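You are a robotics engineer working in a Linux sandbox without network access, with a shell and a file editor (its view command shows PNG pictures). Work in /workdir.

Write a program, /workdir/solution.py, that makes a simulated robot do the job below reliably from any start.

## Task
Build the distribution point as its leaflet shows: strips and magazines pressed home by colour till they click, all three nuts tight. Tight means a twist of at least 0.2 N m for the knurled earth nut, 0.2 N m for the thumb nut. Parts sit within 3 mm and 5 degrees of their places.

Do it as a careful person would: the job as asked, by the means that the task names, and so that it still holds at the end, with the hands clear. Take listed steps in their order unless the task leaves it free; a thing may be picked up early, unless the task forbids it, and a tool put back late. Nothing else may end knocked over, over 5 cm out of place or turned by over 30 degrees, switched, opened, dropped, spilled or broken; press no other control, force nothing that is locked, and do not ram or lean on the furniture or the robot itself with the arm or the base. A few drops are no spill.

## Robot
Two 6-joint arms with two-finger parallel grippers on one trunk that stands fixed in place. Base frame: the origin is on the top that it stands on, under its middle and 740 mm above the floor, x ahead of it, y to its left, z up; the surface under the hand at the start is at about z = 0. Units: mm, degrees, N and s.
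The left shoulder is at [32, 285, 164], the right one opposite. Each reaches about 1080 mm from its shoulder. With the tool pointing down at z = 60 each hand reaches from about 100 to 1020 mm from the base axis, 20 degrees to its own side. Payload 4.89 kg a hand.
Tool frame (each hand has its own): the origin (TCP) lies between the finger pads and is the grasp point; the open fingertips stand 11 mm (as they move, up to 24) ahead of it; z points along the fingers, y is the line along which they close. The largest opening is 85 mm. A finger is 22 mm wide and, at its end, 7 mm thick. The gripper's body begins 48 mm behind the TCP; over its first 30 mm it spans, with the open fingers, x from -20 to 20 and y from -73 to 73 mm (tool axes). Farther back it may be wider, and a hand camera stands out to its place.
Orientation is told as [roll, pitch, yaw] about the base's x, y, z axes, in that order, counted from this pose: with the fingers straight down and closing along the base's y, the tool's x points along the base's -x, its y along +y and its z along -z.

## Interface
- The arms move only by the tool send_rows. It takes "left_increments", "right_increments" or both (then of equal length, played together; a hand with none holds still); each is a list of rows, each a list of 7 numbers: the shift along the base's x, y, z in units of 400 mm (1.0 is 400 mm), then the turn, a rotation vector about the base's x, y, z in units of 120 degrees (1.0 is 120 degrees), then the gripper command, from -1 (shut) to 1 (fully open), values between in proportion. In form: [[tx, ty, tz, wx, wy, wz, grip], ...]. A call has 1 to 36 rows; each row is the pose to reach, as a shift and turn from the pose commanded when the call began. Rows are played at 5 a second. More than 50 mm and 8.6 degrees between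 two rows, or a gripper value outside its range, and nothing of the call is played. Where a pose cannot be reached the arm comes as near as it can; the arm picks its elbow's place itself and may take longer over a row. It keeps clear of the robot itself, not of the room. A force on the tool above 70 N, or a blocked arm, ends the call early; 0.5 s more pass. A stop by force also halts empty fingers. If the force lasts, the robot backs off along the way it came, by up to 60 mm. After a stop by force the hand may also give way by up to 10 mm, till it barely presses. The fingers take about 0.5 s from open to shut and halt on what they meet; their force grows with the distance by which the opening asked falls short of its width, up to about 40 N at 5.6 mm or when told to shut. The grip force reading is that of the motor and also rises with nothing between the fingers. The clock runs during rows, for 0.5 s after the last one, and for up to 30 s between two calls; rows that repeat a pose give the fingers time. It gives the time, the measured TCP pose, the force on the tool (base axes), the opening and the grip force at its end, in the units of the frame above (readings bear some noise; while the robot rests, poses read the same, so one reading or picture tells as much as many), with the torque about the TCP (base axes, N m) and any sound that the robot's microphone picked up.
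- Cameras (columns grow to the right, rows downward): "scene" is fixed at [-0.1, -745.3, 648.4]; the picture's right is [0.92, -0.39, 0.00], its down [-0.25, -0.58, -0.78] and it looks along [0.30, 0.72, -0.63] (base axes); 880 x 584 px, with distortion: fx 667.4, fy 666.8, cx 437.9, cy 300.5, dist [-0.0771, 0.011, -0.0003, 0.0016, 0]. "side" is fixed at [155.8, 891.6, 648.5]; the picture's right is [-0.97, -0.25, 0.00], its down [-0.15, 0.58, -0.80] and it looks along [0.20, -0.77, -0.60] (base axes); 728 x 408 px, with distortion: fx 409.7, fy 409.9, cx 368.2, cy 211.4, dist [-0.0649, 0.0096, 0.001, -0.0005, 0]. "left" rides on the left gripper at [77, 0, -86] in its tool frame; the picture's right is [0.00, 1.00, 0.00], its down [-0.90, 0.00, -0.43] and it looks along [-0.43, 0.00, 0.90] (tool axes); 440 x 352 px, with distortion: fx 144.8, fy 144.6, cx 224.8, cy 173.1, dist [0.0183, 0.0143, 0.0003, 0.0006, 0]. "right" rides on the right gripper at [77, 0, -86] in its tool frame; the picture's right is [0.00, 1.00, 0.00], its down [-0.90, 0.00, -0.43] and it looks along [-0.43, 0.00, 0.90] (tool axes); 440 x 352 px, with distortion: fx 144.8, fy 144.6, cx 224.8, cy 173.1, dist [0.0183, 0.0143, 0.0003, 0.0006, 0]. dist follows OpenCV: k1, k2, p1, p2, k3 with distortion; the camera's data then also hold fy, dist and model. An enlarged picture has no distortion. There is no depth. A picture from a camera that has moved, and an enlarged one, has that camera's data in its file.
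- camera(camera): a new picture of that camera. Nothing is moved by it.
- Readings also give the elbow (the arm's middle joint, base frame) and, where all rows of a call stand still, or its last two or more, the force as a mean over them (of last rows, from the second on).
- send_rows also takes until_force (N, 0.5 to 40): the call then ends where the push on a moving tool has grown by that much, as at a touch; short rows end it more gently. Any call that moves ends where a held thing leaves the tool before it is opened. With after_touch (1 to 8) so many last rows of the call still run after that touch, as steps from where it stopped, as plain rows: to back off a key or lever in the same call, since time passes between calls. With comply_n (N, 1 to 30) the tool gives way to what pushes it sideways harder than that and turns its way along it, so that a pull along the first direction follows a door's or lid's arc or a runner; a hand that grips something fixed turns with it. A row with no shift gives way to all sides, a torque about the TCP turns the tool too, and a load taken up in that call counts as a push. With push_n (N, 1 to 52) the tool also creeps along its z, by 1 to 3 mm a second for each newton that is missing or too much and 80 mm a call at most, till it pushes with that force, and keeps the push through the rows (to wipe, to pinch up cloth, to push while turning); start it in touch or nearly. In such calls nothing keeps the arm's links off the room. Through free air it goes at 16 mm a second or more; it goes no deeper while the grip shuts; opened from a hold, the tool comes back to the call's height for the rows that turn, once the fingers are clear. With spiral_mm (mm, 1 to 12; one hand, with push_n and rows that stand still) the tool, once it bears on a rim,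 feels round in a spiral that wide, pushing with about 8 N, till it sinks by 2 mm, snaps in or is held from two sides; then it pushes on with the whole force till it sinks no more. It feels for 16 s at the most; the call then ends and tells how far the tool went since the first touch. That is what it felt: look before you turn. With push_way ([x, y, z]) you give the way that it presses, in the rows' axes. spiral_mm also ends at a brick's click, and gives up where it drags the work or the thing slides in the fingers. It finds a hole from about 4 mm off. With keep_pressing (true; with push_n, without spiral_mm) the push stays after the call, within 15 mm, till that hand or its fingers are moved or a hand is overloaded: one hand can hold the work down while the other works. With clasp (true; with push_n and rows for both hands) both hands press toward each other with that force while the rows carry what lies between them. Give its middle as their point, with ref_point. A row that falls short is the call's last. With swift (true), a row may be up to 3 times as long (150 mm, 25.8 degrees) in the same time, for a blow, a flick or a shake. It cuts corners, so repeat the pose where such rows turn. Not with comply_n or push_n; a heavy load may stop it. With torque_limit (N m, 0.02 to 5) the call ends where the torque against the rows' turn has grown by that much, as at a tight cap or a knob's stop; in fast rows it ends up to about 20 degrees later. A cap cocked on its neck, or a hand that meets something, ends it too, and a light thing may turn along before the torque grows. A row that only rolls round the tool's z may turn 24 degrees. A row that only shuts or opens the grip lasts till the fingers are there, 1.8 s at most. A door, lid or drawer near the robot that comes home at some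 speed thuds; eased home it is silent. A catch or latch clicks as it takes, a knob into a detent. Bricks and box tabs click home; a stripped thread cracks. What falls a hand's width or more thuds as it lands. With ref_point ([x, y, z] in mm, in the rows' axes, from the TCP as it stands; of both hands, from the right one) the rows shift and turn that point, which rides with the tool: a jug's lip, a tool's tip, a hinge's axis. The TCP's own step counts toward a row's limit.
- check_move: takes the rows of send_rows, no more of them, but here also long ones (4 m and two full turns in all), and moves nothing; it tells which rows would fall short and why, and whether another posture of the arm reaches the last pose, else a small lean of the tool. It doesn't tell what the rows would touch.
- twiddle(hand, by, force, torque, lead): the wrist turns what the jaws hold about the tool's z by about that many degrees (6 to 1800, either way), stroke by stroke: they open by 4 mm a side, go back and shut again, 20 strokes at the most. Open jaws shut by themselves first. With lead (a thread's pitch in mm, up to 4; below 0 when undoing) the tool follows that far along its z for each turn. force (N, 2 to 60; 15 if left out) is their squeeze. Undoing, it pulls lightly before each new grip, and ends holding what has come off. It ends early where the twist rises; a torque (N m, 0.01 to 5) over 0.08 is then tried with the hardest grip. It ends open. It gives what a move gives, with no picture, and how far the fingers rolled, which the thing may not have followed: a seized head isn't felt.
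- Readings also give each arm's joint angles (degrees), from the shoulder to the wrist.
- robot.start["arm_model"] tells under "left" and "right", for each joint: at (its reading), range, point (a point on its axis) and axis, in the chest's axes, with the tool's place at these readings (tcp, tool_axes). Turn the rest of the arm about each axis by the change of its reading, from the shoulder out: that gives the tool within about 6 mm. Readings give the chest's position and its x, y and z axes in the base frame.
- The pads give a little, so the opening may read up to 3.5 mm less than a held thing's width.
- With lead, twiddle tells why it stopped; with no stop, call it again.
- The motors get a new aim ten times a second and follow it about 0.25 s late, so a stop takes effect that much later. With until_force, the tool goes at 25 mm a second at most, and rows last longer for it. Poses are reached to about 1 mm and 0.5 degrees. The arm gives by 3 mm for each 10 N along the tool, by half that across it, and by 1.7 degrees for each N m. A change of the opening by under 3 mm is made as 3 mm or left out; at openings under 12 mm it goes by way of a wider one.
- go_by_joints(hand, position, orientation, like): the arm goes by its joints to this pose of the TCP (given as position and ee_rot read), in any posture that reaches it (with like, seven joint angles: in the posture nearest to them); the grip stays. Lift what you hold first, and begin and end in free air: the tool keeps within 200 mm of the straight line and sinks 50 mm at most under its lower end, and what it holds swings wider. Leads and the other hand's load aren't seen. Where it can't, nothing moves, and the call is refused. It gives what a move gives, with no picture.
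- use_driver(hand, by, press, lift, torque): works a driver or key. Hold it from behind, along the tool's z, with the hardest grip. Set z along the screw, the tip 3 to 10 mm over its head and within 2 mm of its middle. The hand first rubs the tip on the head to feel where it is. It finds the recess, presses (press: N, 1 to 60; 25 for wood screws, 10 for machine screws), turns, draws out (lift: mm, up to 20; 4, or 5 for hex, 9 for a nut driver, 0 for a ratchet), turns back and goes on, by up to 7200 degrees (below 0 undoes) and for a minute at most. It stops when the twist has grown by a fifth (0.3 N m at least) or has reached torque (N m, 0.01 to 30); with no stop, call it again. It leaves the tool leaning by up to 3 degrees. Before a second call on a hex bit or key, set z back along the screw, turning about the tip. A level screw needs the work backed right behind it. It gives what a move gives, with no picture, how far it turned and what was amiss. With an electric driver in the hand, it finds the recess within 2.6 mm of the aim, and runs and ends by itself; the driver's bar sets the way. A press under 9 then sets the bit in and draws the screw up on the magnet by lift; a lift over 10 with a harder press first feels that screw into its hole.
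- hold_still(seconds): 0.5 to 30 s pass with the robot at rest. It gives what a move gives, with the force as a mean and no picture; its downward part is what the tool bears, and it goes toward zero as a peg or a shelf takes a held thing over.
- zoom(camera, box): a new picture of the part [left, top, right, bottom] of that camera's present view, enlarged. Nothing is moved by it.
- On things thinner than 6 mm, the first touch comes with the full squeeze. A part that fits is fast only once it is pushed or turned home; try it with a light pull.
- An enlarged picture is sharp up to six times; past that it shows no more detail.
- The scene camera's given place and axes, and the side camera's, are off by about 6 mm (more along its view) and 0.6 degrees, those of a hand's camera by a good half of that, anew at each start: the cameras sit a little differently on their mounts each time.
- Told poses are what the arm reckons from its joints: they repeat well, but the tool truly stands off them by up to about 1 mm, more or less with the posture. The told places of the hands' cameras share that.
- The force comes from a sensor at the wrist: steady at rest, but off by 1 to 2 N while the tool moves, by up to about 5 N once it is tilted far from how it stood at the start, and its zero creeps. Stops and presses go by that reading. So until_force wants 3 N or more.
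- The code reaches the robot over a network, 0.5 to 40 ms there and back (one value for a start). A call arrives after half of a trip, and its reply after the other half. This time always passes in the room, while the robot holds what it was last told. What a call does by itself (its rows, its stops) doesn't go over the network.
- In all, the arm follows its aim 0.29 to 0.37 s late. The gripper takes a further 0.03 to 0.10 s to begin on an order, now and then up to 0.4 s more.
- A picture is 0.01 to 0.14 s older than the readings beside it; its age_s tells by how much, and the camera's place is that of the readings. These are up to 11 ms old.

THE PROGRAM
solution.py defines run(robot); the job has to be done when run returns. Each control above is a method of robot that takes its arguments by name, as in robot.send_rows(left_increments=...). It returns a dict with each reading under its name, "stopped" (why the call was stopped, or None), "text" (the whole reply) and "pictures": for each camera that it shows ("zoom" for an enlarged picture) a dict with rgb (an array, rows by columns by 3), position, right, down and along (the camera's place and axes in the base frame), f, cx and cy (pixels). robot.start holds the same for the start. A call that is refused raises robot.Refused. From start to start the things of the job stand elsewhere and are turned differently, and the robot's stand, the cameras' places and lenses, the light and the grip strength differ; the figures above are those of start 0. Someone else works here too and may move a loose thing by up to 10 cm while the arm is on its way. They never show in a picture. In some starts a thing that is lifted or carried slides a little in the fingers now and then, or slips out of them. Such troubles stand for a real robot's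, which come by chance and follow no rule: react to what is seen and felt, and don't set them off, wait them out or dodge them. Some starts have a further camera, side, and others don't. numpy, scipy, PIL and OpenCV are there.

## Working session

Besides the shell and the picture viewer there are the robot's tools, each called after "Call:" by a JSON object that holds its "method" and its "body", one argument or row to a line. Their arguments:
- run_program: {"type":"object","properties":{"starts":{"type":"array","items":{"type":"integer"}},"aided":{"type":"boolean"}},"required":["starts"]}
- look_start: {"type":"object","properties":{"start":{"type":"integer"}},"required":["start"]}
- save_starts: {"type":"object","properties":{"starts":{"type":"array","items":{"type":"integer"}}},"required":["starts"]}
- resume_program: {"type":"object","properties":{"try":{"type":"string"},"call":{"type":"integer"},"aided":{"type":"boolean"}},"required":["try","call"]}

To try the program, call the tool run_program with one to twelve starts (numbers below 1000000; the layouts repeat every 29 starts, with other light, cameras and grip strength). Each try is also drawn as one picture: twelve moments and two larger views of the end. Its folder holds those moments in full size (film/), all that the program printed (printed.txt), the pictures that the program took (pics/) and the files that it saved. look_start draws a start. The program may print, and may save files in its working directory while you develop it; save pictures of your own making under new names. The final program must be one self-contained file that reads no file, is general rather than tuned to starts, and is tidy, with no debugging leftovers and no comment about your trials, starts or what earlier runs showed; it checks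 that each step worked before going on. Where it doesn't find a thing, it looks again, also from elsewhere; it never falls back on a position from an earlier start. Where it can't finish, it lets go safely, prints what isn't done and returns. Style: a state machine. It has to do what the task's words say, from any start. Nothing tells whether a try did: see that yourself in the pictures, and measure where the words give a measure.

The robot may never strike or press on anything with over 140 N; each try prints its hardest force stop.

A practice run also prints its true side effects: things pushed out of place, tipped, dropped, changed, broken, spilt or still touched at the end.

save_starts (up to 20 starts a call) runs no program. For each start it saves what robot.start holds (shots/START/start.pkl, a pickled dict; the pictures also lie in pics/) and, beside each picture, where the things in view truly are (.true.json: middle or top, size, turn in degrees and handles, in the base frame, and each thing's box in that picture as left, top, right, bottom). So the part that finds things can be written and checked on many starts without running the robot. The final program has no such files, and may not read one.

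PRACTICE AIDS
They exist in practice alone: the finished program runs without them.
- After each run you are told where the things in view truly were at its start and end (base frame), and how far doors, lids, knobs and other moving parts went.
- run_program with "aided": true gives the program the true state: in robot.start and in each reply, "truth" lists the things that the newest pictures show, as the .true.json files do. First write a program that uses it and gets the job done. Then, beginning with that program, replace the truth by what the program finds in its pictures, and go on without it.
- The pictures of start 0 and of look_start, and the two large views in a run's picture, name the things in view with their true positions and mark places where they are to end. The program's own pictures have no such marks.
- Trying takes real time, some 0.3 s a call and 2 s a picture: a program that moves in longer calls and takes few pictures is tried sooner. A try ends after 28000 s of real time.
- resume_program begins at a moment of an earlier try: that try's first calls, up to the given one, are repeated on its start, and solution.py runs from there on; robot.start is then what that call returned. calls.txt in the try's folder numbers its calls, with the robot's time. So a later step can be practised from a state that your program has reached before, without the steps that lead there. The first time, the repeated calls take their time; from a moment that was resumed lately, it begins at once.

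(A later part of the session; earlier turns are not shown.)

```bash
cd /workdir/dev; cat d_arm.py
```

```text
# -------------------------------------------------------------------------------------------------- arms

TOOL_DOWN = pose(np.diag([-1.0, 1.0, -1.0]))
CAMERA = shift(77, 0, -86) @ turn(Y, -25.5) @ turn(Z, 90)       # a hand camera in its tool's frame, as it is told
FULL_OPENING = 85.3
MAX_ROWS = 36


class Trouble(Exception):
    """A step did not work out; the state machine decides what to do about it."""


def fingertip(opening):
    """How far the fingertips stand ahead of the TCP at this opening."""
    return math.sqrt(57.5 ** 2 - (opening / 2 - 5.7) ** 2) - 33.0


@functools.lru_cache
def hand_balls(opening):
    """Balls (x, y, z, radius) in the tool frame that cover the hand; the fingers are given as points."""
    tip, half = fingertip(opening), opening / 2
    finger = [(x, half + y, tip - z, 0) for x in (-11, 0, 11) for y in (0, 7) for z in (0, 9, 18, 28)]
    finger += [(x, half + 13.5, tip - z, 0) for x in (-7, 7) for z in (11, 20, 30)]
    finger += [(0, half + 7, tip - 42, 13), (0, half + 22, tip - 50, 11), (0, half / 2 + 42, tip / 2 - 58, 11),
               (0, 59, -80, 13), (9, half * 0.7 + 8, tip - 62, 11), (-9, half * 0.7 + 8, tip - 62, 11), (0, 22, -80, 21)]
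    body = [(0, 0, -68, 20), (0, 0, -115, 41), (0, 0, -145, 41), (84, 0, -104, 24), (55, 0, -118, 12),
            (-44, 0, -104, 20), (-44, 0, -122, 20)]
    return np.array(finger + [(x, -y, z, r) for x, y, z, r in finger] + body, float)


@functools.lru_cache
def hand_solid(opening):
    """What the hand hides from its own camera, in the tool frame."""
    tip, half = fingertip(opening), opening / 2
    return Solid(mirrored([(-11, 11, half, half + 7, tip - 38, tip, "~"), (-8, 8, half + 6, half + 14, tip - 38, tip - 8, "~"),
                           (-19, 19, half - 2, half + 36, -90, tip - 40, "~"), (-15, 15, half, half + 16, -90, tip - 35, "~")],
                          y=True) + [(-20, 20, -73, 73, -90, -57, "~")])


def chain(start, end, radius, count):
    return np.c_[np.linspace(start, end, count), np.full(count, radius)]


def moved(balls, by):
    return np.c_[apply(by, balls[:, :3]), balls[:, 3]]


def ball_gap(a, b):
    return (np.linalg.norm(a[:, None, :3] - b[:, :3], axis=2) - a[:, 3:] - b[:, 3]).min()


TRUNK = np.vstack([chain((0, 0, 10), (0, 0, 40), 42, 3), chain((-75, 0, 80), (0, 0, 80), 22, 5),
                   chain((-15, 0, 100), (-250, 0, 800), 24, 24)])


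class Arm:
    """One arm: its kinematics, its readings and its moves.

    A stance is (azimuth, reach, height, pitch, bend, roll): the wrist's centre in cylinder coordinates about
    the arm's column, and the three wrist angles. The right arm is treated as the left one's mirror image.
    """

    def __init__(self, robot, side):
        self.robot, self.side = robot, side
        self.mirror = np.array([1.0, 1.0 if side == "left" else -1.0, 1.0])
        model = robot.start["arm_model"][side]
        column, shoulder, _, elbow, wrist1, wrist2, wrist3 = np.array(model["point"]) * self.mirror
        across = np.array(model["axis"][1]) * self.mirror * self.mirror[1]
        self.column = column + np.array(robot.start["chest position"]) * self.mirror
        self.upper = np.linalg.norm(np.cross(elbow - shoulder, across))
        self.fore = np.linalg.norm(wrist1 - elbow)
        self.sideways = abs((wrist2 - column) @ across)
        self.knuckle = abs((wrist3 - wrist2) @ model["axis"][5] if side == "left" else
                           (wrist3 - wrist2) * self.mirror @ model["axis"][5])
        self.tool = np.linalg.norm(np.array(model["tcp"]) * self.mirror - wrist3) + self.knuckle
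        self.lens = robot.start["pictures"][side]
        self.read(robot.start)
        self.at = self.measured                 # where the tool stands when nothing pushes it
        self.grip = 1.0
        self.mount, self.calibrated = np.eye(4), False      # how the camera truly sits against what is told of it
        self.part, self.hold = None, None       # what the fingers hold, and its pose in the tool frame
        self.looks = None                       # its solid with the edges that it showed when it was gripped
        self.engaged = False                    # the hand is among things, and has to back out before it travels

    # kinematics

    def stance(self, tool):
        x_axis, z_axis, at = (tool[:3, k] * self.mirror for k in (0, 2, 3))
        centre = at - self.tool * z_axis - self.column
        reach = math.sqrt(max(centre[0] ** 2 + centre[1] ** 2 - self.sideways ** 2, 0.0))
        azimuth = math.atan2(centre[1], centre[0]) + math.atan2(self.sideways, reach)
        out = np.array([math.cos(azimuth), math.sin(azimuth), 0.0])
        across = np.array([-out[1], out[0], 0.0])
        knuckle = unit(np.cross(z_axis, across))
        angles = (math.atan2(knuckle @ out, knuckle[2]), math.acos(np.clip(-z_axis @ across, -1, 1)),
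                  math.atan2(x_axis @ np.cross(z_axis, knuckle), -x_axis @ knuckle))
        pitch, bend, roll = np.degrees(angles)
        return np.array([wrap(math.degrees(azimuth)), reach, centre[2], wrap(pitch - 90) + 90, bend, roll])

    def _frame(self, stance):
        azimuth, pitch, bend, roll = np.radians(stance[[0, 3, 4, 5]])
        out = np.array([math.cos(azimuth), math.sin(azimuth), 0.0])
        across = np.array([-out[1], out[0], 0.0])
        knuckle = out * math.sin(pitch) + Z * math.cos(pitch)
        down = out * math.cos(pitch) - Z * math.sin(pitch)
        z_axis = down * math.sin(bend) - across * math.cos(bend)
        x_axis = (down * math.cos(bend) + across * math.sin(bend)) * -math.sin(roll) - knuckle * math.cos(roll)
        centre = self.column + stance[1] * out - self.sideways * across + stance[2] * Z
        return out, across, knuckle, x_axis, z_axis, centre

    def tool_pose(self, stance):
        x_axis, z_axis, centre = (v * self.mirror for v in self._frame(stance)[3:])
        return pose(np.c_[x_axis, np.cross(z_axis, x_axis), z_axis], centre + self.tool * z_axis)

    def _shoulder_and_elbow(self, stance):
        pitch = math.radians(stance[3])
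        out, up = stance[1] - self.knuckle * math.sin(pitch), stance[2] - self.knuckle * math.cos(pitch)
        cosine = (out ** 2 + up ** 2 - self.upper ** 2 - self.fore ** 2) / (2 * self.upper * self.fore)
        elbow = math.acos(np.clip(cosine, -1, 1))
        lead = math.atan2(self.fore * math.sin(elbow), self.upper + self.fore * math.cos(elbow))
        return math.degrees(math.atan2(out, up) - lead), math.degrees(elbow)

    def slack(self, stance):
        """Degrees to the nearest limit of the joints' useful ranges (below 0 beyond it)."""
        shoulder, elbow = self._shoulder_and_elbow(stance)
        wrist = 90 + shoulder + elbow - stance[3]
        return min(160 - abs(stance[0]), shoulder + 78, 105 - shoulder, elbow - 16, 158 - elbow, wrist + 55, 262 - wrist,
                   stance[4] - 22, 158 - stance[4], 169 - abs(stance[5]), stance[1] - 60)

    def links(self, stance):
        """Balls that cover the column with the shoulder and upper arm, the forearm, and the wrist."""
        out, across, knuckle, _, z_axis, centre = self._frame(stance)
        lean = math.radians(self._shoulder_and_elbow(stance)[0])
        shoulder = self.column - 138 * across
        elbow = shoulder + self.upper * (out * math.sin(lean) + Z * math.cos(lean))
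        wrist2 = centre - self.knuckle * knuckle
        wrist1 = wrist2 + 127 * across
        inner = [chain(self.column - 140 * Z, self.column + 10 * Z, 68, 4), chain(self.column, shoulder - 10 * across, 61, 4),
                 chain(shoulder, elbow, 52, 9), chain(elbow - 10 * across, elbow + 135 * across, 60, 4)]
        fore = [chain(elbow + 131 * across, wrist1, 42, 9)]
        wrist = [chain(wrist1 + 15 * across, wrist2, 43, 4), chain(wrist2 - 18 * knuckle, centre, 43, 4),
                 chain(centre - 18 * z_axis, centre + 75 * z_axis, 43, 3)]
        return [np.vstack(balls) * (*self.mirror, 1) for balls in (inner, fore, wrist)]

    def body(self, tool=None, opening=None):
        """Balls that cover the whole arm and its hand."""
        tool = self.at if tool is None else tool
        hand = moved(hand_balls(self.opening if opening is None else opening), tool)
        return np.vstack(self.links(self.stance(tool)) + [hand])

    # readings and moves

    def read(self, reply):
        turned = Rotation.from_euler("xyz", reply[self.side + "_ee_rot"], degrees=True).as_matrix()
        self.measured = pose(turned, reply[self.side + "_position"]) @ TOOL_DOWN
        self.opening = reply[self.side + "_width"]
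        self.force = np.array(reply.get(self.side + "_mean force", reply[self.side + "_force"]))
        self.moment = np.array(reply[self.side + "_moment"])
        self.reply = reply
        return reply

    def rows(self, path):
        """The path as rows; their rotation vectors run on steadily past half a turn."""
        rows, last = [], np.zeros(3)
        for tool in path:
            turned = rotvec_of(tool @ inv(self.at))
            last = min(turned, turned - 360 * unit(turned), key=lambda option: np.linalg.norm(option - last))
            rows.append([*map(float, (tool[:3, 3] - self.at[:3, 3]) / 400), *map(float, last / 120), self.grip])
        return rows

    def send(self, path, opening=None, **options):
        """Plays one row for each pose of the path; an opening of 0 shuts the fingers with their whole force."""
        if opening is not None:
            self.grip = float(np.clip(2 * opening / FULL_OPENING - 1, -1, 1))
        reply = self.read(self.robot.send_rows(**{self.side + "_increments": self.rows(path)}, **options))
        distance, angle = gap(path[-1], self.measured)
        arrived = not reply["stopped"] and "push_n" not in options and distance < 2.0 and angle < 1.0
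        self.at = path[-1] if arrived else self.measured
        return reply

    def line(self, goal, step=25.0):
        """Poses on the straight way to the goal, starting and ending gently."""
        twist = np.r_[goal[:3, 3] - self.at[:3, 3], rotvec_of(goal @ inv(self.at))]
        count = math.ceil(max(np.linalg.norm(twist[:3]) / step, np.linalg.norm(twist[3:]) / 6, 1e-6))
        shares = (np.arange(count + 1) + 0.5).clip(max=count) / count if count > 1 else [1.0]
        return [pose(from_twist(twist * s)[:3, :3] @ self.at[:3, :3], self.at[:3, 3] + twist[:3] * s) for s in shares]

    def follow(self, path, opening=None):
        """Goes along the path through free air and comes to rest at its end."""
        path = list(path) + [path[-1]]
        while path:
            turns = 120 * np.array(self.rows(path[:MAX_ROWS]))[:, 3:6]
            playable = (np.linalg.norm(np.diff(turns, axis=0), axis=1) < 8.4) & (np.linalg.norm(turns[1:], axis=1) < 170)
            count = 1 + int(np.cumprod(playable).sum())
            reply = self.send(path[:count], opening)
            distance, angle = gap(path[count - 1], self.measured)
            if reply["stopped"] or distance > 6 or angle > 3:
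                raise Trouble(f"the {self.side} arm did not get through: {reply['stopped'] or 'it fell short'}")
            path = path[count:]

    def slide(self, goal, opening=None, step=25.0):
        self.follow(self.line(goal, step), opening)

    def set_fingers(self, opening):
        self.send([self.at], opening)

    def sweep(self, stances, step=42.0):
        """Poses along the stances, spaced as one row may go."""
        stances = np.array(stances)
        fine = np.vstack([np.linspace(a, b, 12, endpoint=False) for a, b in zip(stances, stances[1:])] + [stances[-1]])
        poses = [self.tool_pose(s) for s in fine]
        steps = [gap(a, b) for a, b in zip(poses, poses[1:])]
        length = np.r_[0, np.cumsum([max(distance / step, angle / 7.2, 1e-6) for distance, angle in steps])]
        count = math.ceil(length[-1])
        marks = (np.arange(count + 1) + 0.5).clip(max=count) * length[-1] / count
        return np.array([np.interp(marks, length, column) for column in fine.T]).T

    def swing(self, goal):
        """Goes a short way to the goal with each joint turning one way only."""
        self.follow([self.tool_pose(stance) for stance in self.sweep([self.stance(self.at), self.stance(goal)])])

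    def can_play(self, path):
        """Whether the robot finds all of the path within its reach and clear of itself."""
        keep = np.unique(np.linspace(0, len(path) - 1, min(len(path), 30)).round().astype(int))
        reply = self.robot.check_move(**{self.side + "_increments": self.rows([path[i] for i in keep])})
        return "would fall short" not in reply["text"]

    def feel(self, way, force, step=3.0):
        """Shifts the tool by that way until it meets the force; tells whether it did."""
        count = min(MAX_ROWS - 1, math.ceil(np.linalg.norm(way) / step))
        path = [pose(at=np.multiply(way, k / count)) @ self.at for k in range(1, count + 1)]
        stopped = self.send(path + path[-1:], until_force=force)["stopped"]
        if stopped and "force" not in stopped:
            raise Trouble(f"the {self.side} arm was stopped: {stopped}")
        return bool(stopped)

    def twiddle(self, **options):
        reply = self.read(self.robot.twiddle(hand=self.side, **options))
        self.at, self.grip = self.measured, 2 * self.opening / FULL_OPENING - 1
        return reply
```

```bash
cd /workdir/dev; cat e_room.py
```

```text
# -------------------------------------------------------------------------------------------------- room

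TABLE_X, TABLE_Y = np.arange(-100, 760, 5.0), np.arange(-1400, 1000, 5.0)
BACK_LEAN = math.radians(25)    # leaflets that stand at the back lean away at least this far
BACK_TOP = 270.0
WALL = 668.0                    # the arms stay before this x, behind which a wall may stand
AMPLE = 12.0                    # so much room to spare is as good as any
HOVER = 70.0                    # how far before a grip the hand stops to look
GAUGE = 14.0                    # how far over the case's first touch a part is lined up
STROKE = 180.0                  # how far the wrist rolls in one stroke on a nut
STRAY = 250.0                   # how far a part may be from where it was lost
LIKELY, SURE = 0.66, 0.8        # scores of a thing that is seen from afar
PARKS = [np.array([azimuth, 330.0, 520.0, 90.0, 90.0, 0.0]) for azimuth in (35, 80, 5, 120, 155)]


class Way(typing.NamedTuple):
    """A way to pick a part up: by which arm, with which of its grips, and how far the fingers open for it."""
    arm: Arm
    number: int
    grip: np.ndarray
    opening: float


class Room:
    """What is known of the table and the things on it, and how the arms can move among them."""

    def __init__(self, robot):
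        self.arms = Arm(robot, "right"), Arm(robot, "left")
        self.case, self.parts = Thing("case", CASE, "grey"), make_parts()
        self.things = [self.case, *self.parts]
        self.cells = lattice(TABLE_X, TABLE_Y, [0.0])[:, :, 0]
        self.bare = np.zeros(self.cells.shape[:2], np.uint8)    # the table is known to be clear of anything else
        self.foot = np.full(len(TABLE_Y), 450.0)                # where that ends at the back, for each y
        self.bumps = []                                         # (arm, tool) where a move was blocked

    def other(self, arm):
        return self.arms[arm is self.arms[0]]

    def placed(self):
        """The things that lie on the table or sit in the case, with their poses."""
        if self.case.pose is not None:
            yield from ((part, self.case.pose @ part.seat) for part in self.parts if part.seated)
        yield from ((thing, thing.pose) for thing in self.things if thing.pose is not None)

    def footprint(self, thing, at, margin):
        """A map of the table's cells that lie within the margin of the thing."""
        corners = (apply(at, thing.solid.corners)[:, 1::-1] - (TABLE_Y[0], TABLE_X[0])) / 5
        hull = cv2.convexHull(corners.round().astype(np.int32))
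        cells = cv2.fillConvexPoly(np.zeros_like(self.bare), hull, 1)
        return cv2.polylines(cells, [hull], True, 1, 1 + round(margin / 2.5))

    def note_bare(self, cells):
        self.bare |= cells
        blocked = cv2.dilate(self.bare, np.ones((24, 1)), anchor=(0, 0)) == 0
        blocked[TABLE_X < 450], blocked[-1] = False, True
        self.foot = TABLE_X[blocked.argmax(0)]

    def sought(self):
        """The loose things whose places are not surely known."""
        held = [arm.part for arm in self.arms]
        return [thing for thing in self.things if not thing.seated and thing not in held and thing.score < SURE]

    def doubt_round(self, place):
        """The loose parts round a place where one was lost may have been moved by it."""
        for part in self.parts:
            if part.pose is not None and math.dist(part.pose[:2, 3], place) < STRAY:
                part.score = min(part.score, LIKELY)

    def may_hold(self, patch, x, y):
        """Whether a thing of this patch may lie there: on the table, and not where one as large is sure to be."""
        near = np.linalg.norm(self.cells[..., :2] - (x, y), axis=2) < patch[0] / 2 + 30
        claims = [thing.block.distance(apply(inv(at), [(x, y, 5)]))[0] < 4 for thing, at in self.placed()
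                  if thing.kind.patch >= patch and thing.score >= SURE]
        return self.bare[near].mean() > 0.15 and not any(claims)

    def shows_twin(self, part, eye, point):
        """Whether the line of sight through the point meets a fitted part that could be taken for this one."""
        twins = [(thing, inv(at)) for thing, at in self.placed() if thing.seated and thing.colour == part.colour == "black"]
        return any(thing.block.first_hit(apply(back, [eye]), apply(back, [2 * point - eye]), 2.0)[0][0] >= 0 for thing, back in twins)

    def landed(self, part, at, eye):
        """The pose after the part has come along the line of sight from the eye, till the table or a thing bears it."""
        way = unit(apply(at, part.middle) - eye)
        for distance in range(-70, 120, 2):
            rim = moved(part.rim, pose(at=way * distance) @ at)
            if min(rim[:, 2].min(), self.from_things(rim, part)) < -3:      # a thing that it only grazes does not
                break
        return pose(at=way * (distance - 4)) @ at

    def note_sighting(self, like, at, score):
        """Takes it that a thing like this one lies there, unless a better or larger one is known to."""
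        area = self.footprint(like, at, 0)
        rivals = [thing for thing in self.things if thing.pose is not None
                  and (self.footprint(thing, thing.pose, 0) & area).sum() > 0.5 * min(area.sum(), thing.size[0] * thing.size[1] / 25)]
        if any((thing.kind.patch, thing.score) > (like.kind.patch, score) for thing in rivals):
            return
        for thing in rivals:
            thing.pose, thing.score = None, 0.0
        twins = [thing for thing in self.sought() if (thing.kind, thing.colour) == (like.kind, like.colour) and thing.score < score]
        if twins:
            thing = min(twins, key=lambda twin: twin.score)
            thing.pose, thing.score = at, score
            self.note_bare(self.footprint(thing, at, 15))

    # room to spare

    def from_back(self, balls):
        """How far the balls are from the wall and from what stands before it."""
        x, y, z, radius = balls[balls[:, 0] + balls[:, 3] > self.foot.min() - 40].T[:, :, None]
        ahead = np.maximum((self.foot[::2] - x) * math.cos(BACK_LEAN) + z * math.sin(BACK_LEAN), z - BACK_TOP)
        distance = np.minimum(np.hypot(np.maximum(ahead, 0), np.maximum(np.abs(y - TABLE_Y[::2]) - 5, 0)), WALL - x)
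        return (distance - radius).min(initial=99.0)

    def from_things(self, balls, but):
        nearest = 99.0
        balls = balls[balls[:, 2] - balls[:, 3] < 150]
        for thing, at in self.placed():
            if thing is not but and len(balls):
                local = apply(inv(at), balls[:, :3])
                near = (np.abs(local - thing.middle) - thing.size / 2).max(1) - balls[:, 3] < 30
                if near.any():
                    nearest = min(nearest, (thing.block.distance(local[near]) - balls[near, 3]).min())
        return nearest

    def spare(self, arm, tool, opening, part=None, hold=None, other=None, careful=False):
        """The room to spare at a pose, up to AMPLE; below 0 the arm cannot be there.

        The part rides in the hand if its hold is given, and other holds the balls of the other arm.
        A careful move may bring the fingers close to things and the part into touch with them.
        """
        stance = arm.stance(tool)
        if arm.slack(stance) < 0:
            return arm.slack(stance) - 50
        inner, fore, wrist = arm.links(stance)
        hand = moved(hand_balls(round(opening)), tool)
        load = moved(part.hull, tool @ hold) if part and hold is not None else hand[:0]
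        outer = np.vstack([hand, load, wrist])
        low = np.vstack([hand, wrist]) if careful else outer
        things = min(self.from_things(low, part), 99 if careful else (low[:, 2] - low[:, 3]).min())
        gaps = [AMPLE, 2 * arm.slack(stance), 4 * (things - 0.5) if careful else things - 8,
                self.from_back(np.vstack([outer, fore])) - 6, ball_gap(np.vstack([outer, fore, inner]), TRUNK) - 10,
                ball_gap(wrist, inner) - 30, ball_gap(np.vstack([hand, load]), inner) - 15,
                ball_gap(np.vstack([hand[hand[:, 3] > 0], load]), fore) - 10]
        gaps += [max(np.subtract(gap(tool, bump), (45, 20))) for bumped, bump in self.bumps if bumped is arm]
        if other is not None:
            gaps.append(ball_gap(np.vstack([outer, fore, inner]), other) - 20)
        return min(gaps)

    def best_park(self, arm, tools):
        """Where the other arm can wait while this one goes to those poses, and the room between them."""
        other = self.other(arm)
        balls = np.vstack([arm.body(tool, 40) for tool in tools])
        parks = [other.tool_pose(park) for park in PARKS]
        rooms = [min(AMPLE, ball_gap(balls, other.body(park, 50)) - 18) for park in parks]
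        best = np.argmax([room + 5 * (room > 4 and gap(park, other.at)[0] < 20) for room, park in zip(rooms, parks)])
        return parks[best], rooms[best]

    def spare_for(self, arm, poses, part):
        """The least room for a careful step through (tool, opening, hold) poses, with the other arm parked."""
        least = AMPLE
        for tool, opening, hold in poses:
            least = min(least, self.spare(arm, tool, opening, part, hold, careful=True))
            if least < 0:
                return least
        return min(least, self.best_park(arm, [poses[0][0], poses[-1][0]])[1])

    # routes

    @staticmethod
    def routes(start, end, short):
        """Lists of stances that lead from one stance to another, the plainer ones first."""
        if short:
            yield [start, end]
        for height in (250, 330, 430, 560, 0):
            first, last = (np.r_[s[:2], max(s[2], height), s[3:]] for s in (start, end))
            yield [start, first, last, end]
            for reach in (330, 240, 450):
                near, far = (np.r_[s[0], reach, s[2:]] for s in (first, last))
                yield [start, first, (near + far) / 2, last, end]
                yield [start, first, near, far, last, end]
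                yield [start, near, far, last, end]
                yield [start, first, near, far, end]
        dice = np.random.default_rng(0)
        for _ in range(150):
            first, last = (s + dice.normal(0, (15, 110, 0, 10, 10, 25)) + (0, 0, dice.uniform(0, 250), 0, 0, 0)
                           for s in (start, end))
            yield [start, first, last, end]

    def travel(self, arm, goal, opening=None):
        """Takes the tool to the goal through free air, with the other arm where it stands."""
        other = self.other(arm)
        other_balls = np.vstack([other.body()] + [moved(other.part.hull, other.at @ other.hold)] if other.part else [other.body()])
        width = max(arm.opening, opening or 0)

        def spare(tool):
            return self.spare(arm, tool, width, arm.part, arm.hold, other_balls)

        least = min(0.0, spare(arm.at), spare(goal)) - 1
        refusals = 0
        for stances in self.routes(arm.stance(arm.at), arm.stance(goal), gap(arm.at, goal)[0] < 110):
            if any(spare(arm.tool_pose(stance)) < least for stance in stances[1:-1]):
                continue
            path = [arm.tool_pose(stance) for stance in arm.sweep(stances)]
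            if all(spare(tool) >= least for tool in path[::-1]):
                if arm.can_play(path):
                    return self.follow(arm, path, opening)
                refusals += 1
                if refusals == 6:
                    break
        raise Trouble(f"no free way was found for the {arm.side} arm")

    def follow(self, arm, path, opening):
        """Plays a route; where something blocks it, the arm goes back a little and keeps away from there."""
        try:
            arm.follow(path, opening)
        except Trouble as trouble:
            if "blocked" in str(trouble) or "force" in str(trouble):
                reached = int(np.argmin([np.dot(gap(arm.at, tool), (1, 6)) for tool in path]))
                self.bumps.append((arm, path[min(reached + 1, len(path) - 1)]))
                arm.slide(path[max(reached - 2, 0)])
            raise

    def make_way(self, arm, tools):
        """Parks the other arm clear of these poses."""
        other, park = self.other(arm), self.best_park(arm, tools)[0]
        if gap(other.at, park)[0] > 20:
            try:
                self.travel(other, park)
            except Trouble:
                self.travel(arm, arm.tool_pose(PARKS[0]))
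                self.travel(other, park)

    def vantages(self, spot, height, wanted_yaw):
        """(arm, tool) for the poses from which a camera looks straight down on the spot, the best first."""
        options = []
        for arm, yaw in itertools.product(self.arms, range(0, 360, 45)):
            tool = on_table(*spot, yaw) @ shift(CAMERA[0, 3], 0, height) @ TOOL_DOWN
            room = self.spare(arm, tool, FULL_OPENING, arm.part, arm.hold)
            if room >= 0:
                sight = chain((*spot, 0), (*spot, height), 0, 12)
                room = min(room, self.best_park(arm, [tool])[1], ball_gap(sight, arm.links(arm.stance(tool))[0]) / 4 + 2)
                cost = abs(wrap(yaw - wanted_yaw)) / 30 + arm.stance(tool)[1] / 150 + 6 * bool(arm.part)
                options.append((room - cost, arm, tool))
        return [option[1:] for option in sorted(options, key=lambda option: -option[0])]

    # grips

    def hover_over(self, arm, tool, part, hold):
        """A pose near the tool's in which the part hangs higher than the case, wherever that stands, and its room."""
        outward = unit((tool[:3, 3] - arm.column * arm.mirror) * (1, 1, 0))
        hovers = [pose(at=outward * aside + Z * (POST_TOP + 22 - part.seat[2, 3])) @ tool
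                  for aside in ((0,) if part.kind is COVER else (0, -45, 45))]
        rooms = [self.spare_for(arm, [(hover, part.kind.width, hold)], part) for hover in hovers[:1]]
        rooms += [self.spare_for(arm, [(hover, part.kind.width, hold)], part) for hover in hovers[1:] if rooms[0] < 4]
        return hovers[np.argmax(rooms)], max(rooms)

    def seat_options(self, arm, part, hold):
        """(merit, yaw) for the ways round in which the arm can fit the part with this hold, the best first."""
        options = []
        for yaw in range(0, 360, 30 if part.kind is NUT else 180):
            tool = self.case.pose @ part.seat @ turn(Z, yaw) @ inv(hold)
            poses = [(tool, part.kind.width, hold), (shift(z=part.kind.entry + GAUGE) @ tool, part.kind.width, hold)]
            if part.kind is NUT:
                poses += [(tool @ turn(Z, roll), 38, None) for roll in np.linspace(-10, STROKE + 3, 7)]
            rolls = [arm.stance(p[0])[5] for p in poses]
            room = self.spare_for(arm, poses, part) if np.abs(np.diff(rolls)).max() < 90 else -1
            if room >= 0:
                room = min(room, self.hover_over(arm, tool, part, hold)[1])
            if room >= 0:
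                options.append((room - abs(rolls[0] - arm.stance(arm.at)[5]) / 90, yaw))
        return sorted(options, reverse=True)

    def best_pick(self, part, at, busy, setbacks, least=-math.inf):
        """The best way to pick the part up from that pose, or None if none has the least merit.

        busy is the arm that last worked; setbacks are counted by arm and by way.
        """
        up, options = nearest_axis(at[2, :3]), []
        for arm, (number, (cost, grip)), extra in itertools.product(self.arms, enumerate(part.grips(tuple(up))), (16, 9, 5.5)):
            cost += (16 / extra) ** 2 - 1 + (arm is not busy) + 8 * setbacks[arm, number] + 2 * setbacks[arm]
            options.append((cost, Way(arm, number, grip, min(part.width(inv(grip)) + extra, FULL_OPENING))))
        best, seats = None, {}
        for cost, way in sorted(options, key=lambda option: option[0]):
            if least > AMPLE - cost - 2:
                break
            arm, tool, hold, back = way.arm, at @ way.grip, part.squared(inv(way.grip)), shift(z=-HOVER / 2)
            poses = [(tool, way.opening, None), (tool @ back, way.opening, None),
                     (shift(z=lift_of(part)) @ tool, part.width(hold), hold), (tool @ back @ back, way.opening, None)]
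            room = self.spare_for(arm, poses, part)
            if room < 0:
                continue
            if up[2] > 0:
                if way[:2] not in seats:
                    seats[way[:2]] = self.seat_options(arm, part, hold)
                cost += 3 - min(3, seats[way[:2]][0][0]) if seats[way[:2]] else DETOUR
            sight = chain((tool @ CAMERA)[:3, 3], apply(at, part.middle), 0, 20)
            cost += 6 * (self.from_things(sight, part) < 0)
            cost += abs(arm.stance(tool)[5] - arm.stance(arm.at)[5]) / 120 + arm.stance(tool)[1] / 300
            if room - cost > least:
                best, least = way, room - cost
        return best

    def drags(self, part):
        """(arm, tool, way) for the free ways to draw the part along with shut fingers on its top, the shortest first."""
        at, frame, touches = part.pose, level_frame(part, part.pose), []
        for offset in ((0, 0), (0, 5), (0, -5), (part.size[0] / 4, 0), (-part.size[0] / 4, 0)):
            above, below = apply(inv(at) @ frame, [[(*offset, 50)], [(*offset, -50)]])
            top = 50 - 100 * min(0.5, part.block.first_hit(above, below)[1][0])
            touches += [frame @ shift(*offset, top + fingertip(0)) @ turn(Z, spin) @ TOOL_DOWN for spin in range(0, 360, 45)]
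        for distance, yaw in itertools.product((40, 70, 100), range(0, 360, 30)):
            way = (frame @ turn(Z, yaw))[:3, 0] * distance
            steps = [pose(at=way * share) for share in np.linspace(0, 1, distance // 10 + 1)]
            gaps = [self.from_things(moved(part.rim, step @ at), part) for step in steps]
            if min(gaps) > min(gaps[0], 2) - 1 and self.bare[self.footprint(part, steps[-1] @ at, 15) > 0].mean() > 0.9:
                free = ((arm, tool, way) for tool in touches for arm in self.arms
                        if self.spare_for(arm, [(step @ tool, 0, None) for step in (*steps, shift(z=HOVER))], part) > 2)
                yield from itertools.islice(free, 1)

    def best_drag(self, part, tries):
        """A way to draw the part along, if possible one that soon lets it be gripped; each further try takes another."""
        useful, others = [], []
        for arm, tool, way in self.drags(part):
            if self.best_pick(part, pose(at=0.7 * way) @ part.pose, arm, collections.Counter(), -AMPLE):
                useful.append((arm, tool, way))
            else:
                others.insert(0, (arm, tool, way))
            if len(useful) > tries:
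                break
        options = useful or others
        return options[tries % len(options)] if options else None

    def meetings(self, giver):
        """(merit, giver's tool, taker's grip) for ways to pass the giver's part on a quarter turn nearer to upright."""
        taker, part, hold = self.other(giver), giver.part, giver.hold
        held_at = inv(hold)[0, 3]
        along = held_at - math.copysign(HAND_GAP, held_at)
        side = nearest_axis(-hold[2, :3] * (0, 1, 1))
        across = -giver.mirror[1] * Y
        options = []
        for top, yaw, tilt, swing, x, y, z in itertools.product([(0, 1, 0), (0, -1, 0)] if side[2] else [(0, 0, 1)], (0, 180),
                                                                (45, 30, 60), (0, 25, -25), (330, 260), (0, -120, 120), (250, 330)):
            cost = abs(tilt - 45) / 10 + abs(swing) / 15 + (x != 330) + abs(y) / 100 + (z != 250)
            options.append((cost, top, yaw, tilt, swing, x, y, z))
        found = []
        for cost, top, yaw, tilt, swing, x, y, z in sorted(options):
            sine, cosine = math.sin(math.radians(tilt)), math.cos(math.radians(tilt))
            new_side, new_top = Z * cosine - across * sine, Z * sine + across * cosine
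            turned = np.c_[new_side, new_top, np.cross(new_side, new_top)] @ np.array([side, top, np.cross(side, top)])
            at = on_table(x, y, swing) @ pose(turned, z * Z)
            given, grip = at @ inv(hold), part.grip(top, yaw, along)
            taken, back = at @ grip, shift(z=-HOVER)
            giving, taking = part.width(hold) + 18, part.width(inv(grip)) + 20
            apart = ball_gap(giver.body(given, giving), taker.body(taken, taking))
            room = min(self.spare(giver, given, giving, part, hold), self.spare(giver, given @ back, giving), 4 * apart,
                       self.spare(taker, taken, taking, part, inv(grip)), self.spare(taker, taken @ back, taking))
            if room >= 0:
                cost += abs(taker.stance(taken)[5]) / 120 + 5 * (top[2] and not self.seat_options(taker, part, inv(grip)))
                found.append((room - cost, given, grip))
            if len(found) == 6:
                break
        return sorted(found, key=lambda option: -option[0])

    def free_spots(self, arm, tries):
        """Poses in which the arm can set its part down with room round it; each further try begins elsewhere."""
        part, hold = arm.part, arm.hold
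        taken = np.bitwise_or.reduce([self.footprint(thing, at, 10) for thing, at in self.placed()])
        free = self.bare & ~taken & (self.cells[..., 0] > 120) & (self.cells[..., 0] < self.foot - 30)
        spots = self.cells[::8, ::8][free[::8, ::8] > 0]
        wanted, opening = (330, (0, -150, 150)[tries % 3], 0), min(part.width(hold) + 12, FULL_OPENING)
        for x, y, _ in sorted(spots, key=lambda spot: np.linalg.norm(spot - wanted)):
            for yaw in np.roll((0, 180, 90, 270, 45, 225, 135, 315), tries):
                at = on_table(x, y, yaw) @ part.resting(part.rest_in(hold))
                tool = at @ inv(hold)
                poses = [(tool, opening, hold), (tool @ shift(z=-HOVER), opening, None), (shift(z=lift_of(part)) @ tool, opening, hold)]
                if free[self.footprint(part, at, 20) > 0].all() and self.spare_for(arm, poses, part) > 3:
                    yield at

    def best_spot(self, arm, tries):
        """A free spot for the arm's part, if possible one from which it can be picked up for its next step."""
        fallback = None
        for count, at in enumerate(self.free_spots(arm, tries)):
            if self.best_pick(arm.part, at, arm, collections.Counter(), AMPLE - DETOUR):
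                return at
            fallback = at if fallback is None else fallback
            if count > (20 if at[2, 2] > 0.5 else 200):
                break
        if fallback is None:
            raise Trouble("no free spot was found for it")
        return fallback


def level_frame(thing, at):
    """An upright frame at the thing's middle, with x along its length."""
    return pose(turn(Z, heading(at))[:3, :3], apply(at, thing.middle))


def lift_of(part):
    """How far a part is raised straight up before it is carried."""
    return 25.0 if part.kind is COVER else HOVER
```

```bash
cd /workdir/dev; cat f_eyes.py
```

```text
# -------------------------------------------------------------------------------------------------- eyes

OVERVIEW = (89, 0, 361, 218)    # of a hand camera's picture: what lies under and ahead of the camera
FINGERS = (135, 150, 315, 294)
CONFIRMED = 0.55                # the score that a close look has to reach
# How a part may have moved in the fingers (not at all, out along them, freely): the doubt that this has to
# overcome, and the spread, reach and step of the search for it.
SLIDES = [(0.0, (0.5, 0.3, 0.15, 0.15, 0.3, 0.3), (0,) * 6, (0.6,) * 6),
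          (0.04, (0.5, 0.3, 8, 0.2, 0.7, 0.3), (0, 0, 18, 0, 0, 0), (1,) * 6),
          (0.09, (8, 0.8, 8, 0.5, 8, 0.5), (15, 0, 15, 0, 12, 0), (1.5, 1, 1.5, 1, 3, 1))]


def pads_solid():
    """The edges that the open fingers show to their camera, in the tool frame."""
    half = FULL_OPENING / 2
    lines = np.array([((11, half + 6.3, -25.6), (11, half + 6.3, 4)), ((11, half + 1.27, -25.6), (11, half + 1.27, 4)),
                      ((11, half + 2, -26.6), (11, half + 6, -26.6)), ((-11.3, half, -21.6), (-11.3, half, 4)),
                      ((-4, half, 11), (4, half, 11)), ((10, half + 1.5, 8.57), (10, half + 5.5, 8.57))])
    return Solid([(0, 1, 0, 1, -20, -19, "~")], lines=[*lines, *(lines * (1, -1, 1))])


def around(thing, at, margin):
    """The corners of a box that holds the thing with a margin."""
    return apply(at, thing.solid.corners + margin * np.sign(thing.solid.corners - thing.middle))


def best_match(view, thing, solid, trials, tries=1, in_view=0.8):
    """The best (score, pose) of the searches that are given as (doubt, guess, frame, spread, reach, step).

    It counts against a pose if less than that share of the thing is in view, and for it if it explains more edges.
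    """
    matches = []
    for doubt, *search in trials:
        at, score = view.search(solid, *search, thing.halo, tries)
        score -= doubt + 0.3 * max(0.0, in_view - view.likeness(solid, at, thing.halo)[1])
        matches.append((score + 0.12 * math.log(1 + len(view.outline(solid, at, 0)[0])), score, at))
    return max(matches, key=lambda match: match[0])[1:]


class Eyes:
    """Finds and measures things with the hand cameras."""

    def __init__(self, robot, room):
        self.robot, self.room = robot, room

    def look(self, arm, box):
        picture = self.robot.zoom(camera=arm.side, box=[int(edge) for edge in box])["pictures"]["zoom"]
        arm.at = camera_pose(picture) @ inv(CAMERA)
        view = View(picture, arm.mount)
        view.blank_out(np.vstack([TRUNK, self.room.other(arm).body(), *arm.links(arm.stance(arm.at))[:2]]))
        return view

    def look_at(self, arm, points):
        """A view that is enlarged as far as it can be with the points in it."""
        local = apply(inv(arm.at @ CAMERA @ arm.mount), points)
        slopes = np.clip(local[:, :2] / np.maximum(local[:, 2:], 10), -2, 2)
        square, (k1, k2) = (slopes ** 2).sum(1, keepdims=True), arm.lens.get("dist", (0, 0))[:2]
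        pixels = slopes * (1 + k1 * square + k2 * square ** 2) * arm.lens["f"] + (arm.lens["cx"], arm.lens["cy"])
        size = np.array(arm.lens["rgb"].shape[1::-1])
        low, high = np.clip(pixels.min(0), 0, size), np.clip(pixels.max(0), 0, size)
        span = size * np.clip(((high - low + 6) / size).max(), 1 / 6, 1)
        corner = np.clip((low + high - span) / 2, 0, size - span)
        return self.look(arm, (*corner, *(corner + span)))

    def screen(self, view, target, at):
        """Tells the view what may stand before the target: the hands and the other things."""
        def extent(solid, where):
            pixels = view.project(apply(where, solid.corners))
            return pixels.min(0), pixels.max(0)

        arms, case = self.room.arms, self.room.case
        things = [*self.room.placed(), *((arm.part, arm.at @ arm.hold) for arm in arms if arm.part)]
        solids = [(thing.solid if thing.kind is COVER and target is case else thing.block, where) for thing, where in things
                  if thing is not target and not (thing.done and target is case)]
        solids += [(hand_solid(round(arm.opening)), arm.at) for arm in arms if np.linalg.norm(arm.at[:3, 3] - view.eye) < 300]
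        (low, high), margin = extent(target.solid, at), 20 * view.scale(at[:3, 3])
        view.screens = [(solid, where) for solid, where in solids
                        if (extent(solid, where)[0] < high + margin).all() and (extent(solid, where)[1] > low - margin).all()]

    def calibrate(self, arm):
        """Finds how the camera truly sits on the hand, from the open fingers in its picture."""
        view = self.look(arm, FINGERS)
        told = arm.at @ CAMERA
        pads, share = view.search(pads_solid(), arm.at, told, (4, 4, 6, 0.4, 0.4, 0.4), (7, 7, 12, 0, 0, 0), (1.5, 1, 1.5, 1, 1, 1))
        if share > CONFIRMED:
            arm.mount, arm.calibrated = inv(told) @ arm.at @ inv(pads) @ view.pose, True

    # finding

    def scan(self, arm, missing):
        """Maps the bare table under the camera, and looks there for the things that are not surely found."""
        room = self.room
        view = self.look(arm, OVERVIEW)
        view.blank_out(moved(hand_balls(round(arm.opening)), arm.at) + (0, 0, 0, 5))
        wood, covered = view.plan("wood", room.cells)
        room.note_bare(cv2.morphologyEx(((wood > 0.5) & covered).astype(np.uint8), cv2.MORPH_OPEN, np.ones((2, 2))))
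        for patch, shade in sorted({(thing.kind.patch, thing.colour) for thing in room.sought()}, reverse=True):
            for _, x, y, yaw in view.notice(shade, patch, 5):
                wanted = any((thing.kind.patch, thing.colour) == (patch, shade) for thing in room.sought())
                if wanted and room.may_hold(patch, x, y):
                    self.identify(arm, shade, patch, on_table(x, y, yaw))
        if missing.last_place is not None and missing.kind is not CASE:
            for _, x, y, yaw in view.notice(missing.colour, missing.kind.patch, 8):
                if missing.score < SURE and math.dist((x, y), missing.last_place) < STRAY:
                    self.rummage(arm, missing, on_table(x, y, yaw) @ shift(z=missing.kind.patch[2]))

    def look_at_patch(self, arm, patch, frame, margin):
        box = lattice((-1, 1), (-1, 1), (0, 1)).reshape(-1, 3) * (patch[0] / 2 + margin, patch[1] / 2 + margin, 2 * patch[2])
        return self.look_at(arm, apply(frame, box))

    def identify(self, arm, shade, patch, frame):
        """Takes a closer look at a patch on the table, and notes the thing of its shade that matches it best."""
        reach = 20 if patch == CASE.patch else 10
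        view = self.look_at_patch(arm, patch, frame, reach)
        view.screens = [(hand_solid(round(arm.opening)), arm.at)]
        things = sorted((thing for thing in self.room.things if thing.colour == shade), key=lambda thing: thing.last_place is not None)
        sightings = []
        for thing in {thing.kind: thing for thing in things}.values():
            trials, kind = [], thing.kind
            for up in kind.rests if kind.snaps or thing.last_place is not None else kind.rests[:1]:
                swing = (0, 1) if kind is NUT and up[2] else (20, 10) if kind in (NUT, GROMMET) else (6, 3)
                for yaw in range(0, 360, 90 if kind is CASE else 45 if up[0] else 360):
                    trials.append((0.02 * (up[2] <= 0 and not kind.snaps), frame @ turn(Z, yaw) @ thing.resting(up), frame,
                                   (30, 30, 0.3, 0.1, 0.1, 30), (reach, reach, 0, 0, 0, swing[0]), (2.5, 2.5, 2.5, 1, 1, swing[1])))
            sightings.append((*best_match(view, thing, thing.sketch, trials), thing))
        score, at, thing = max(sightings, key=lambda sighting: sighting[0])
        if score > LIKELY:
            self.room.note_sighting(thing, at, score)

    def rummage(self, arm, part, frame):
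        """Takes a closer look at a patch, for a part that may have fallen on or against other things."""
        view = self.look_at_patch(arm, part.kind.patch, frame, 15)
        back = unit(view.eye - frame[:3, 3])
        level = pose(at=back * (50 - frame[2, 3]) / back[2]) @ frame
        across = unit(np.cross(back, frame[:3, 0]))
        facing = pose(np.c_[np.cross(across, back), across, back], level[:3, 3])
        self.screen(view, part, level @ pose(at=-part.middle))
        small = part.kind in (NUT, GROMMET)
        reach = (7.5 if small else 15, 7.5, 44, 0, 0 if part.kind is NUT else 24, 0 if small else 6)
        trials = [(0.0, level @ turn(Z, yaw) @ turn(X, roll) @ pose(at=-part.middle), facing, (30, 30, 30, 15, 15, 15),
                   reach, (2.5, 2.5, 11, 1, 12, 6))
                  for yaw in range(0, 180, 30 if small else 180) for roll in range(0, 180 if part.kind is GROMMET else 360, 30)]
        score, at = best_match(view, part, part.sketch, trials)
        if score < 0.4 or self.room.shows_twin(part, view.eye, apply(at, part.middle)):
            return
        trials, swing = [], 8 if small else 2
        for roll in (0, 15, -15, 90, 180, 270):
            guess = self.room.landed(part, part.rolled(at, roll), view.eye)
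            trials.append((0.07, guess, pose(facing[:3, :3], apply(guess, part.middle)), (10, 10, part.size[0] / 50, 10, 10, 10),
                           (3, 3, 0, 0, 8, swing), (1.5, 1.5, 1, 1, 8, swing)))
            if roll % 90 == 0 and apply(guess, part.rim[:, :3])[:, 2].min() < 8:
                trials.append((0.0, part.settled(guess), level_frame(part, guess), (10, 10, 0.3, 0.1, 0.1, 10),
                               (4.5, 4.5, 0, 0, 0, swing), (1.5, 1.5, 1, 1, 1, swing)))
        score, at = best_match(view, part, part.sketch, trials, 2)
        if score > max(LIKELY - 0.08, part.score):
            part.pose, part.score = at, score

    # measuring

    def measure(self, view, thing, guess, frame, spread, reach, step):
        """The thing's pose near the guess, or None if the view doesn't show it there."""
        self.screen(view, thing, guess)
        at, score = view.search(thing.solid, guess, frame, spread, reach, step, thing.halo)
        return at if score > CONFIRMED else None

    def measure_lying(self, arm, thing, reach, faces=False):
        """Measures a thing where it should lie, on any of its faces if so asked; it is lost if it isn't there."""
        view = self.look_at(arm, around(thing, thing.pose, reach))
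        self.screen(view, thing, thing.pose)
        if view.likeness(thing.solid, thing.pose, thing.halo)[1] < 0.3:
            return
        frame, flat = level_frame(thing, thing.pose), thing.lies_flat()
        swing = 0 if thing.kind is NUT and abs(thing.pose[2, 2]) > 0.9 else min(12.0, math.degrees(reach / thing.size[0]))
        spread = (10, 10, min(0.5, thing.size[0] / 200), 0.2, 0.2, max(swing, 0.01)) if flat else (10, 10, 6, 5, 5, 5)
        search = frame, spread, (reach, reach, 0 if flat else reach / 2, 0, 0, swing), (1.5, 1.5, 3, 1, 1, max(swing / 3, 0.1))
        guesses = [thing.rolled(thing.pose, roll) for roll in range(0, 360, 360 if not faces else 180 if thing.kind is NUT else 90)]
        trials = [(0.04 * (k > 0), thing.settled(guess) if flat else guess, *search) for k, guess in enumerate(guesses)]
        score, at = best_match(view, thing, thing.solid, trials, 3, 0.3)
        if score < CONFIRMED:
            thing.lose(thing.pose)
            raise Trouble(f"the {thing.name} is not where it was")
        thing.pose, thing.score = at, 1.0

    def look_into_fingers(self, arm):
        view = self.look_at(arm, around(arm.part, arm.at @ arm.hold, 10))
        self.screen(view, arm.part, arm.at @ arm.hold)
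        return view

    def learn_hold(self, arm):
        """Notes how the part looks that has just been gripped, to tell later whether it has slid."""
        view, part = self.look_into_fingers(arm), arm.part
        at = view.fit(part.solid, arm.at @ arm.hold, arm.at, (1.5, 0.4, min(1.0, part.size[0] / 150), 0.3, 0.3, 0.3))[0]
        arm.hold, arm.looks = inv(arm.at) @ at, view.trace(part.solid, at)

    def measure_hold(self, arm):
        """Measures how the part sits in the fingers; a larger change has to fit the picture clearly better."""
        view = self.look_into_fingers(arm)
        guess, options = arm.at @ arm.hold, []
        for doubt, spread, reach, step in SLIDES:
            at, share = view.search(arm.looks, guess, arm.at, spread, reach, step)
            options.append((share - doubt, at))
            if share > 0.9 - doubt:
                break
        score, at = max(options, key=lambda option: option[0])
        if score < 0.42:
            at = self.measure(view, arm.part, guess, arm.at @ shift(z=12), (12, 0.8, 12, 0.5, 20, 0.5), (16, 0, 20, 0, 60, 0), (2, 2, 2, 1, 4, 1))
            if at is None:
                raise Trouble("it is not seen in the fingers")
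            arm.looks = view.trace(arm.part.solid, at)
        arm.hold = inv(arm.at) @ at

    def measure_offered(self, arm):
        """The pose of the part that the other hand holds out to this one."""
        giver = self.room.other(arm)
        part, guess = giver.part, giver.at @ giver.hold
        view = self.look_at(arm, around(part, guess, 8))
        at = self.measure(view, part, guess, guess @ pose(at=part.middle), (3, 3, 3, 1, 1, 1), (4.5, 4.5, 4.5, 0, 0, 0), (1.5,) * 6)
        if at is None:
            raise Trouble("it is not seen in the other hand")
        return at

    def measure_seat(self, arm):
        """Measures the case from close by, round the seat of the held part."""
        case = self.room.case
        seat = case.pose @ arm.part.seat
        view = self.look_at(arm, np.vstack([around(arm.part, arm.at @ arm.hold, 3), around(arm.part, seat, 14)]))
        self.screen(view, case, case.pose)
        at, share = view.fit(case.solid, case.pose, seat, (1, 1, 0.5, 0.1, 0.1, 0.3))
        if share < 0.4:
            raise Trouble("its seat is not where it was")
        case.pose = at

    def measure_seated(self, arm, part):
        """The pose of a part that should sit at its seat, or None; any other has to fit the picture clearly better."""
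        seat = self.room.case.pose @ part.seat
        view, frame, half = self.look_at(arm, around(part, seat, 12)), level_frame(part, seat), part.kind.entry / 2
        self.screen(view, part, seat)
        loose = (0.5, 0.5, 5, 0.1, 0.1, 0.1) if part.kind is NUT else (1, 1, 5, 1, part.size[0] / 40, 2)
        trials = [(0.0, seat, frame, (0.5, 0.5, 0.3, 0.2, 0.2, 0.2), (0,) * 6, (1,) * 6),
                  (0.06, shift(z=half + 1.5) @ seat, frame, loose, (1.5, 1.5, half, 0, 0, 0), (1.5,) * 6)]
        score, at = best_match(view, part, part.solid, trials, 3, 0.3)
        return at if score > CONFIRMED - (0.15 if part.tight else 0.06) else None
```

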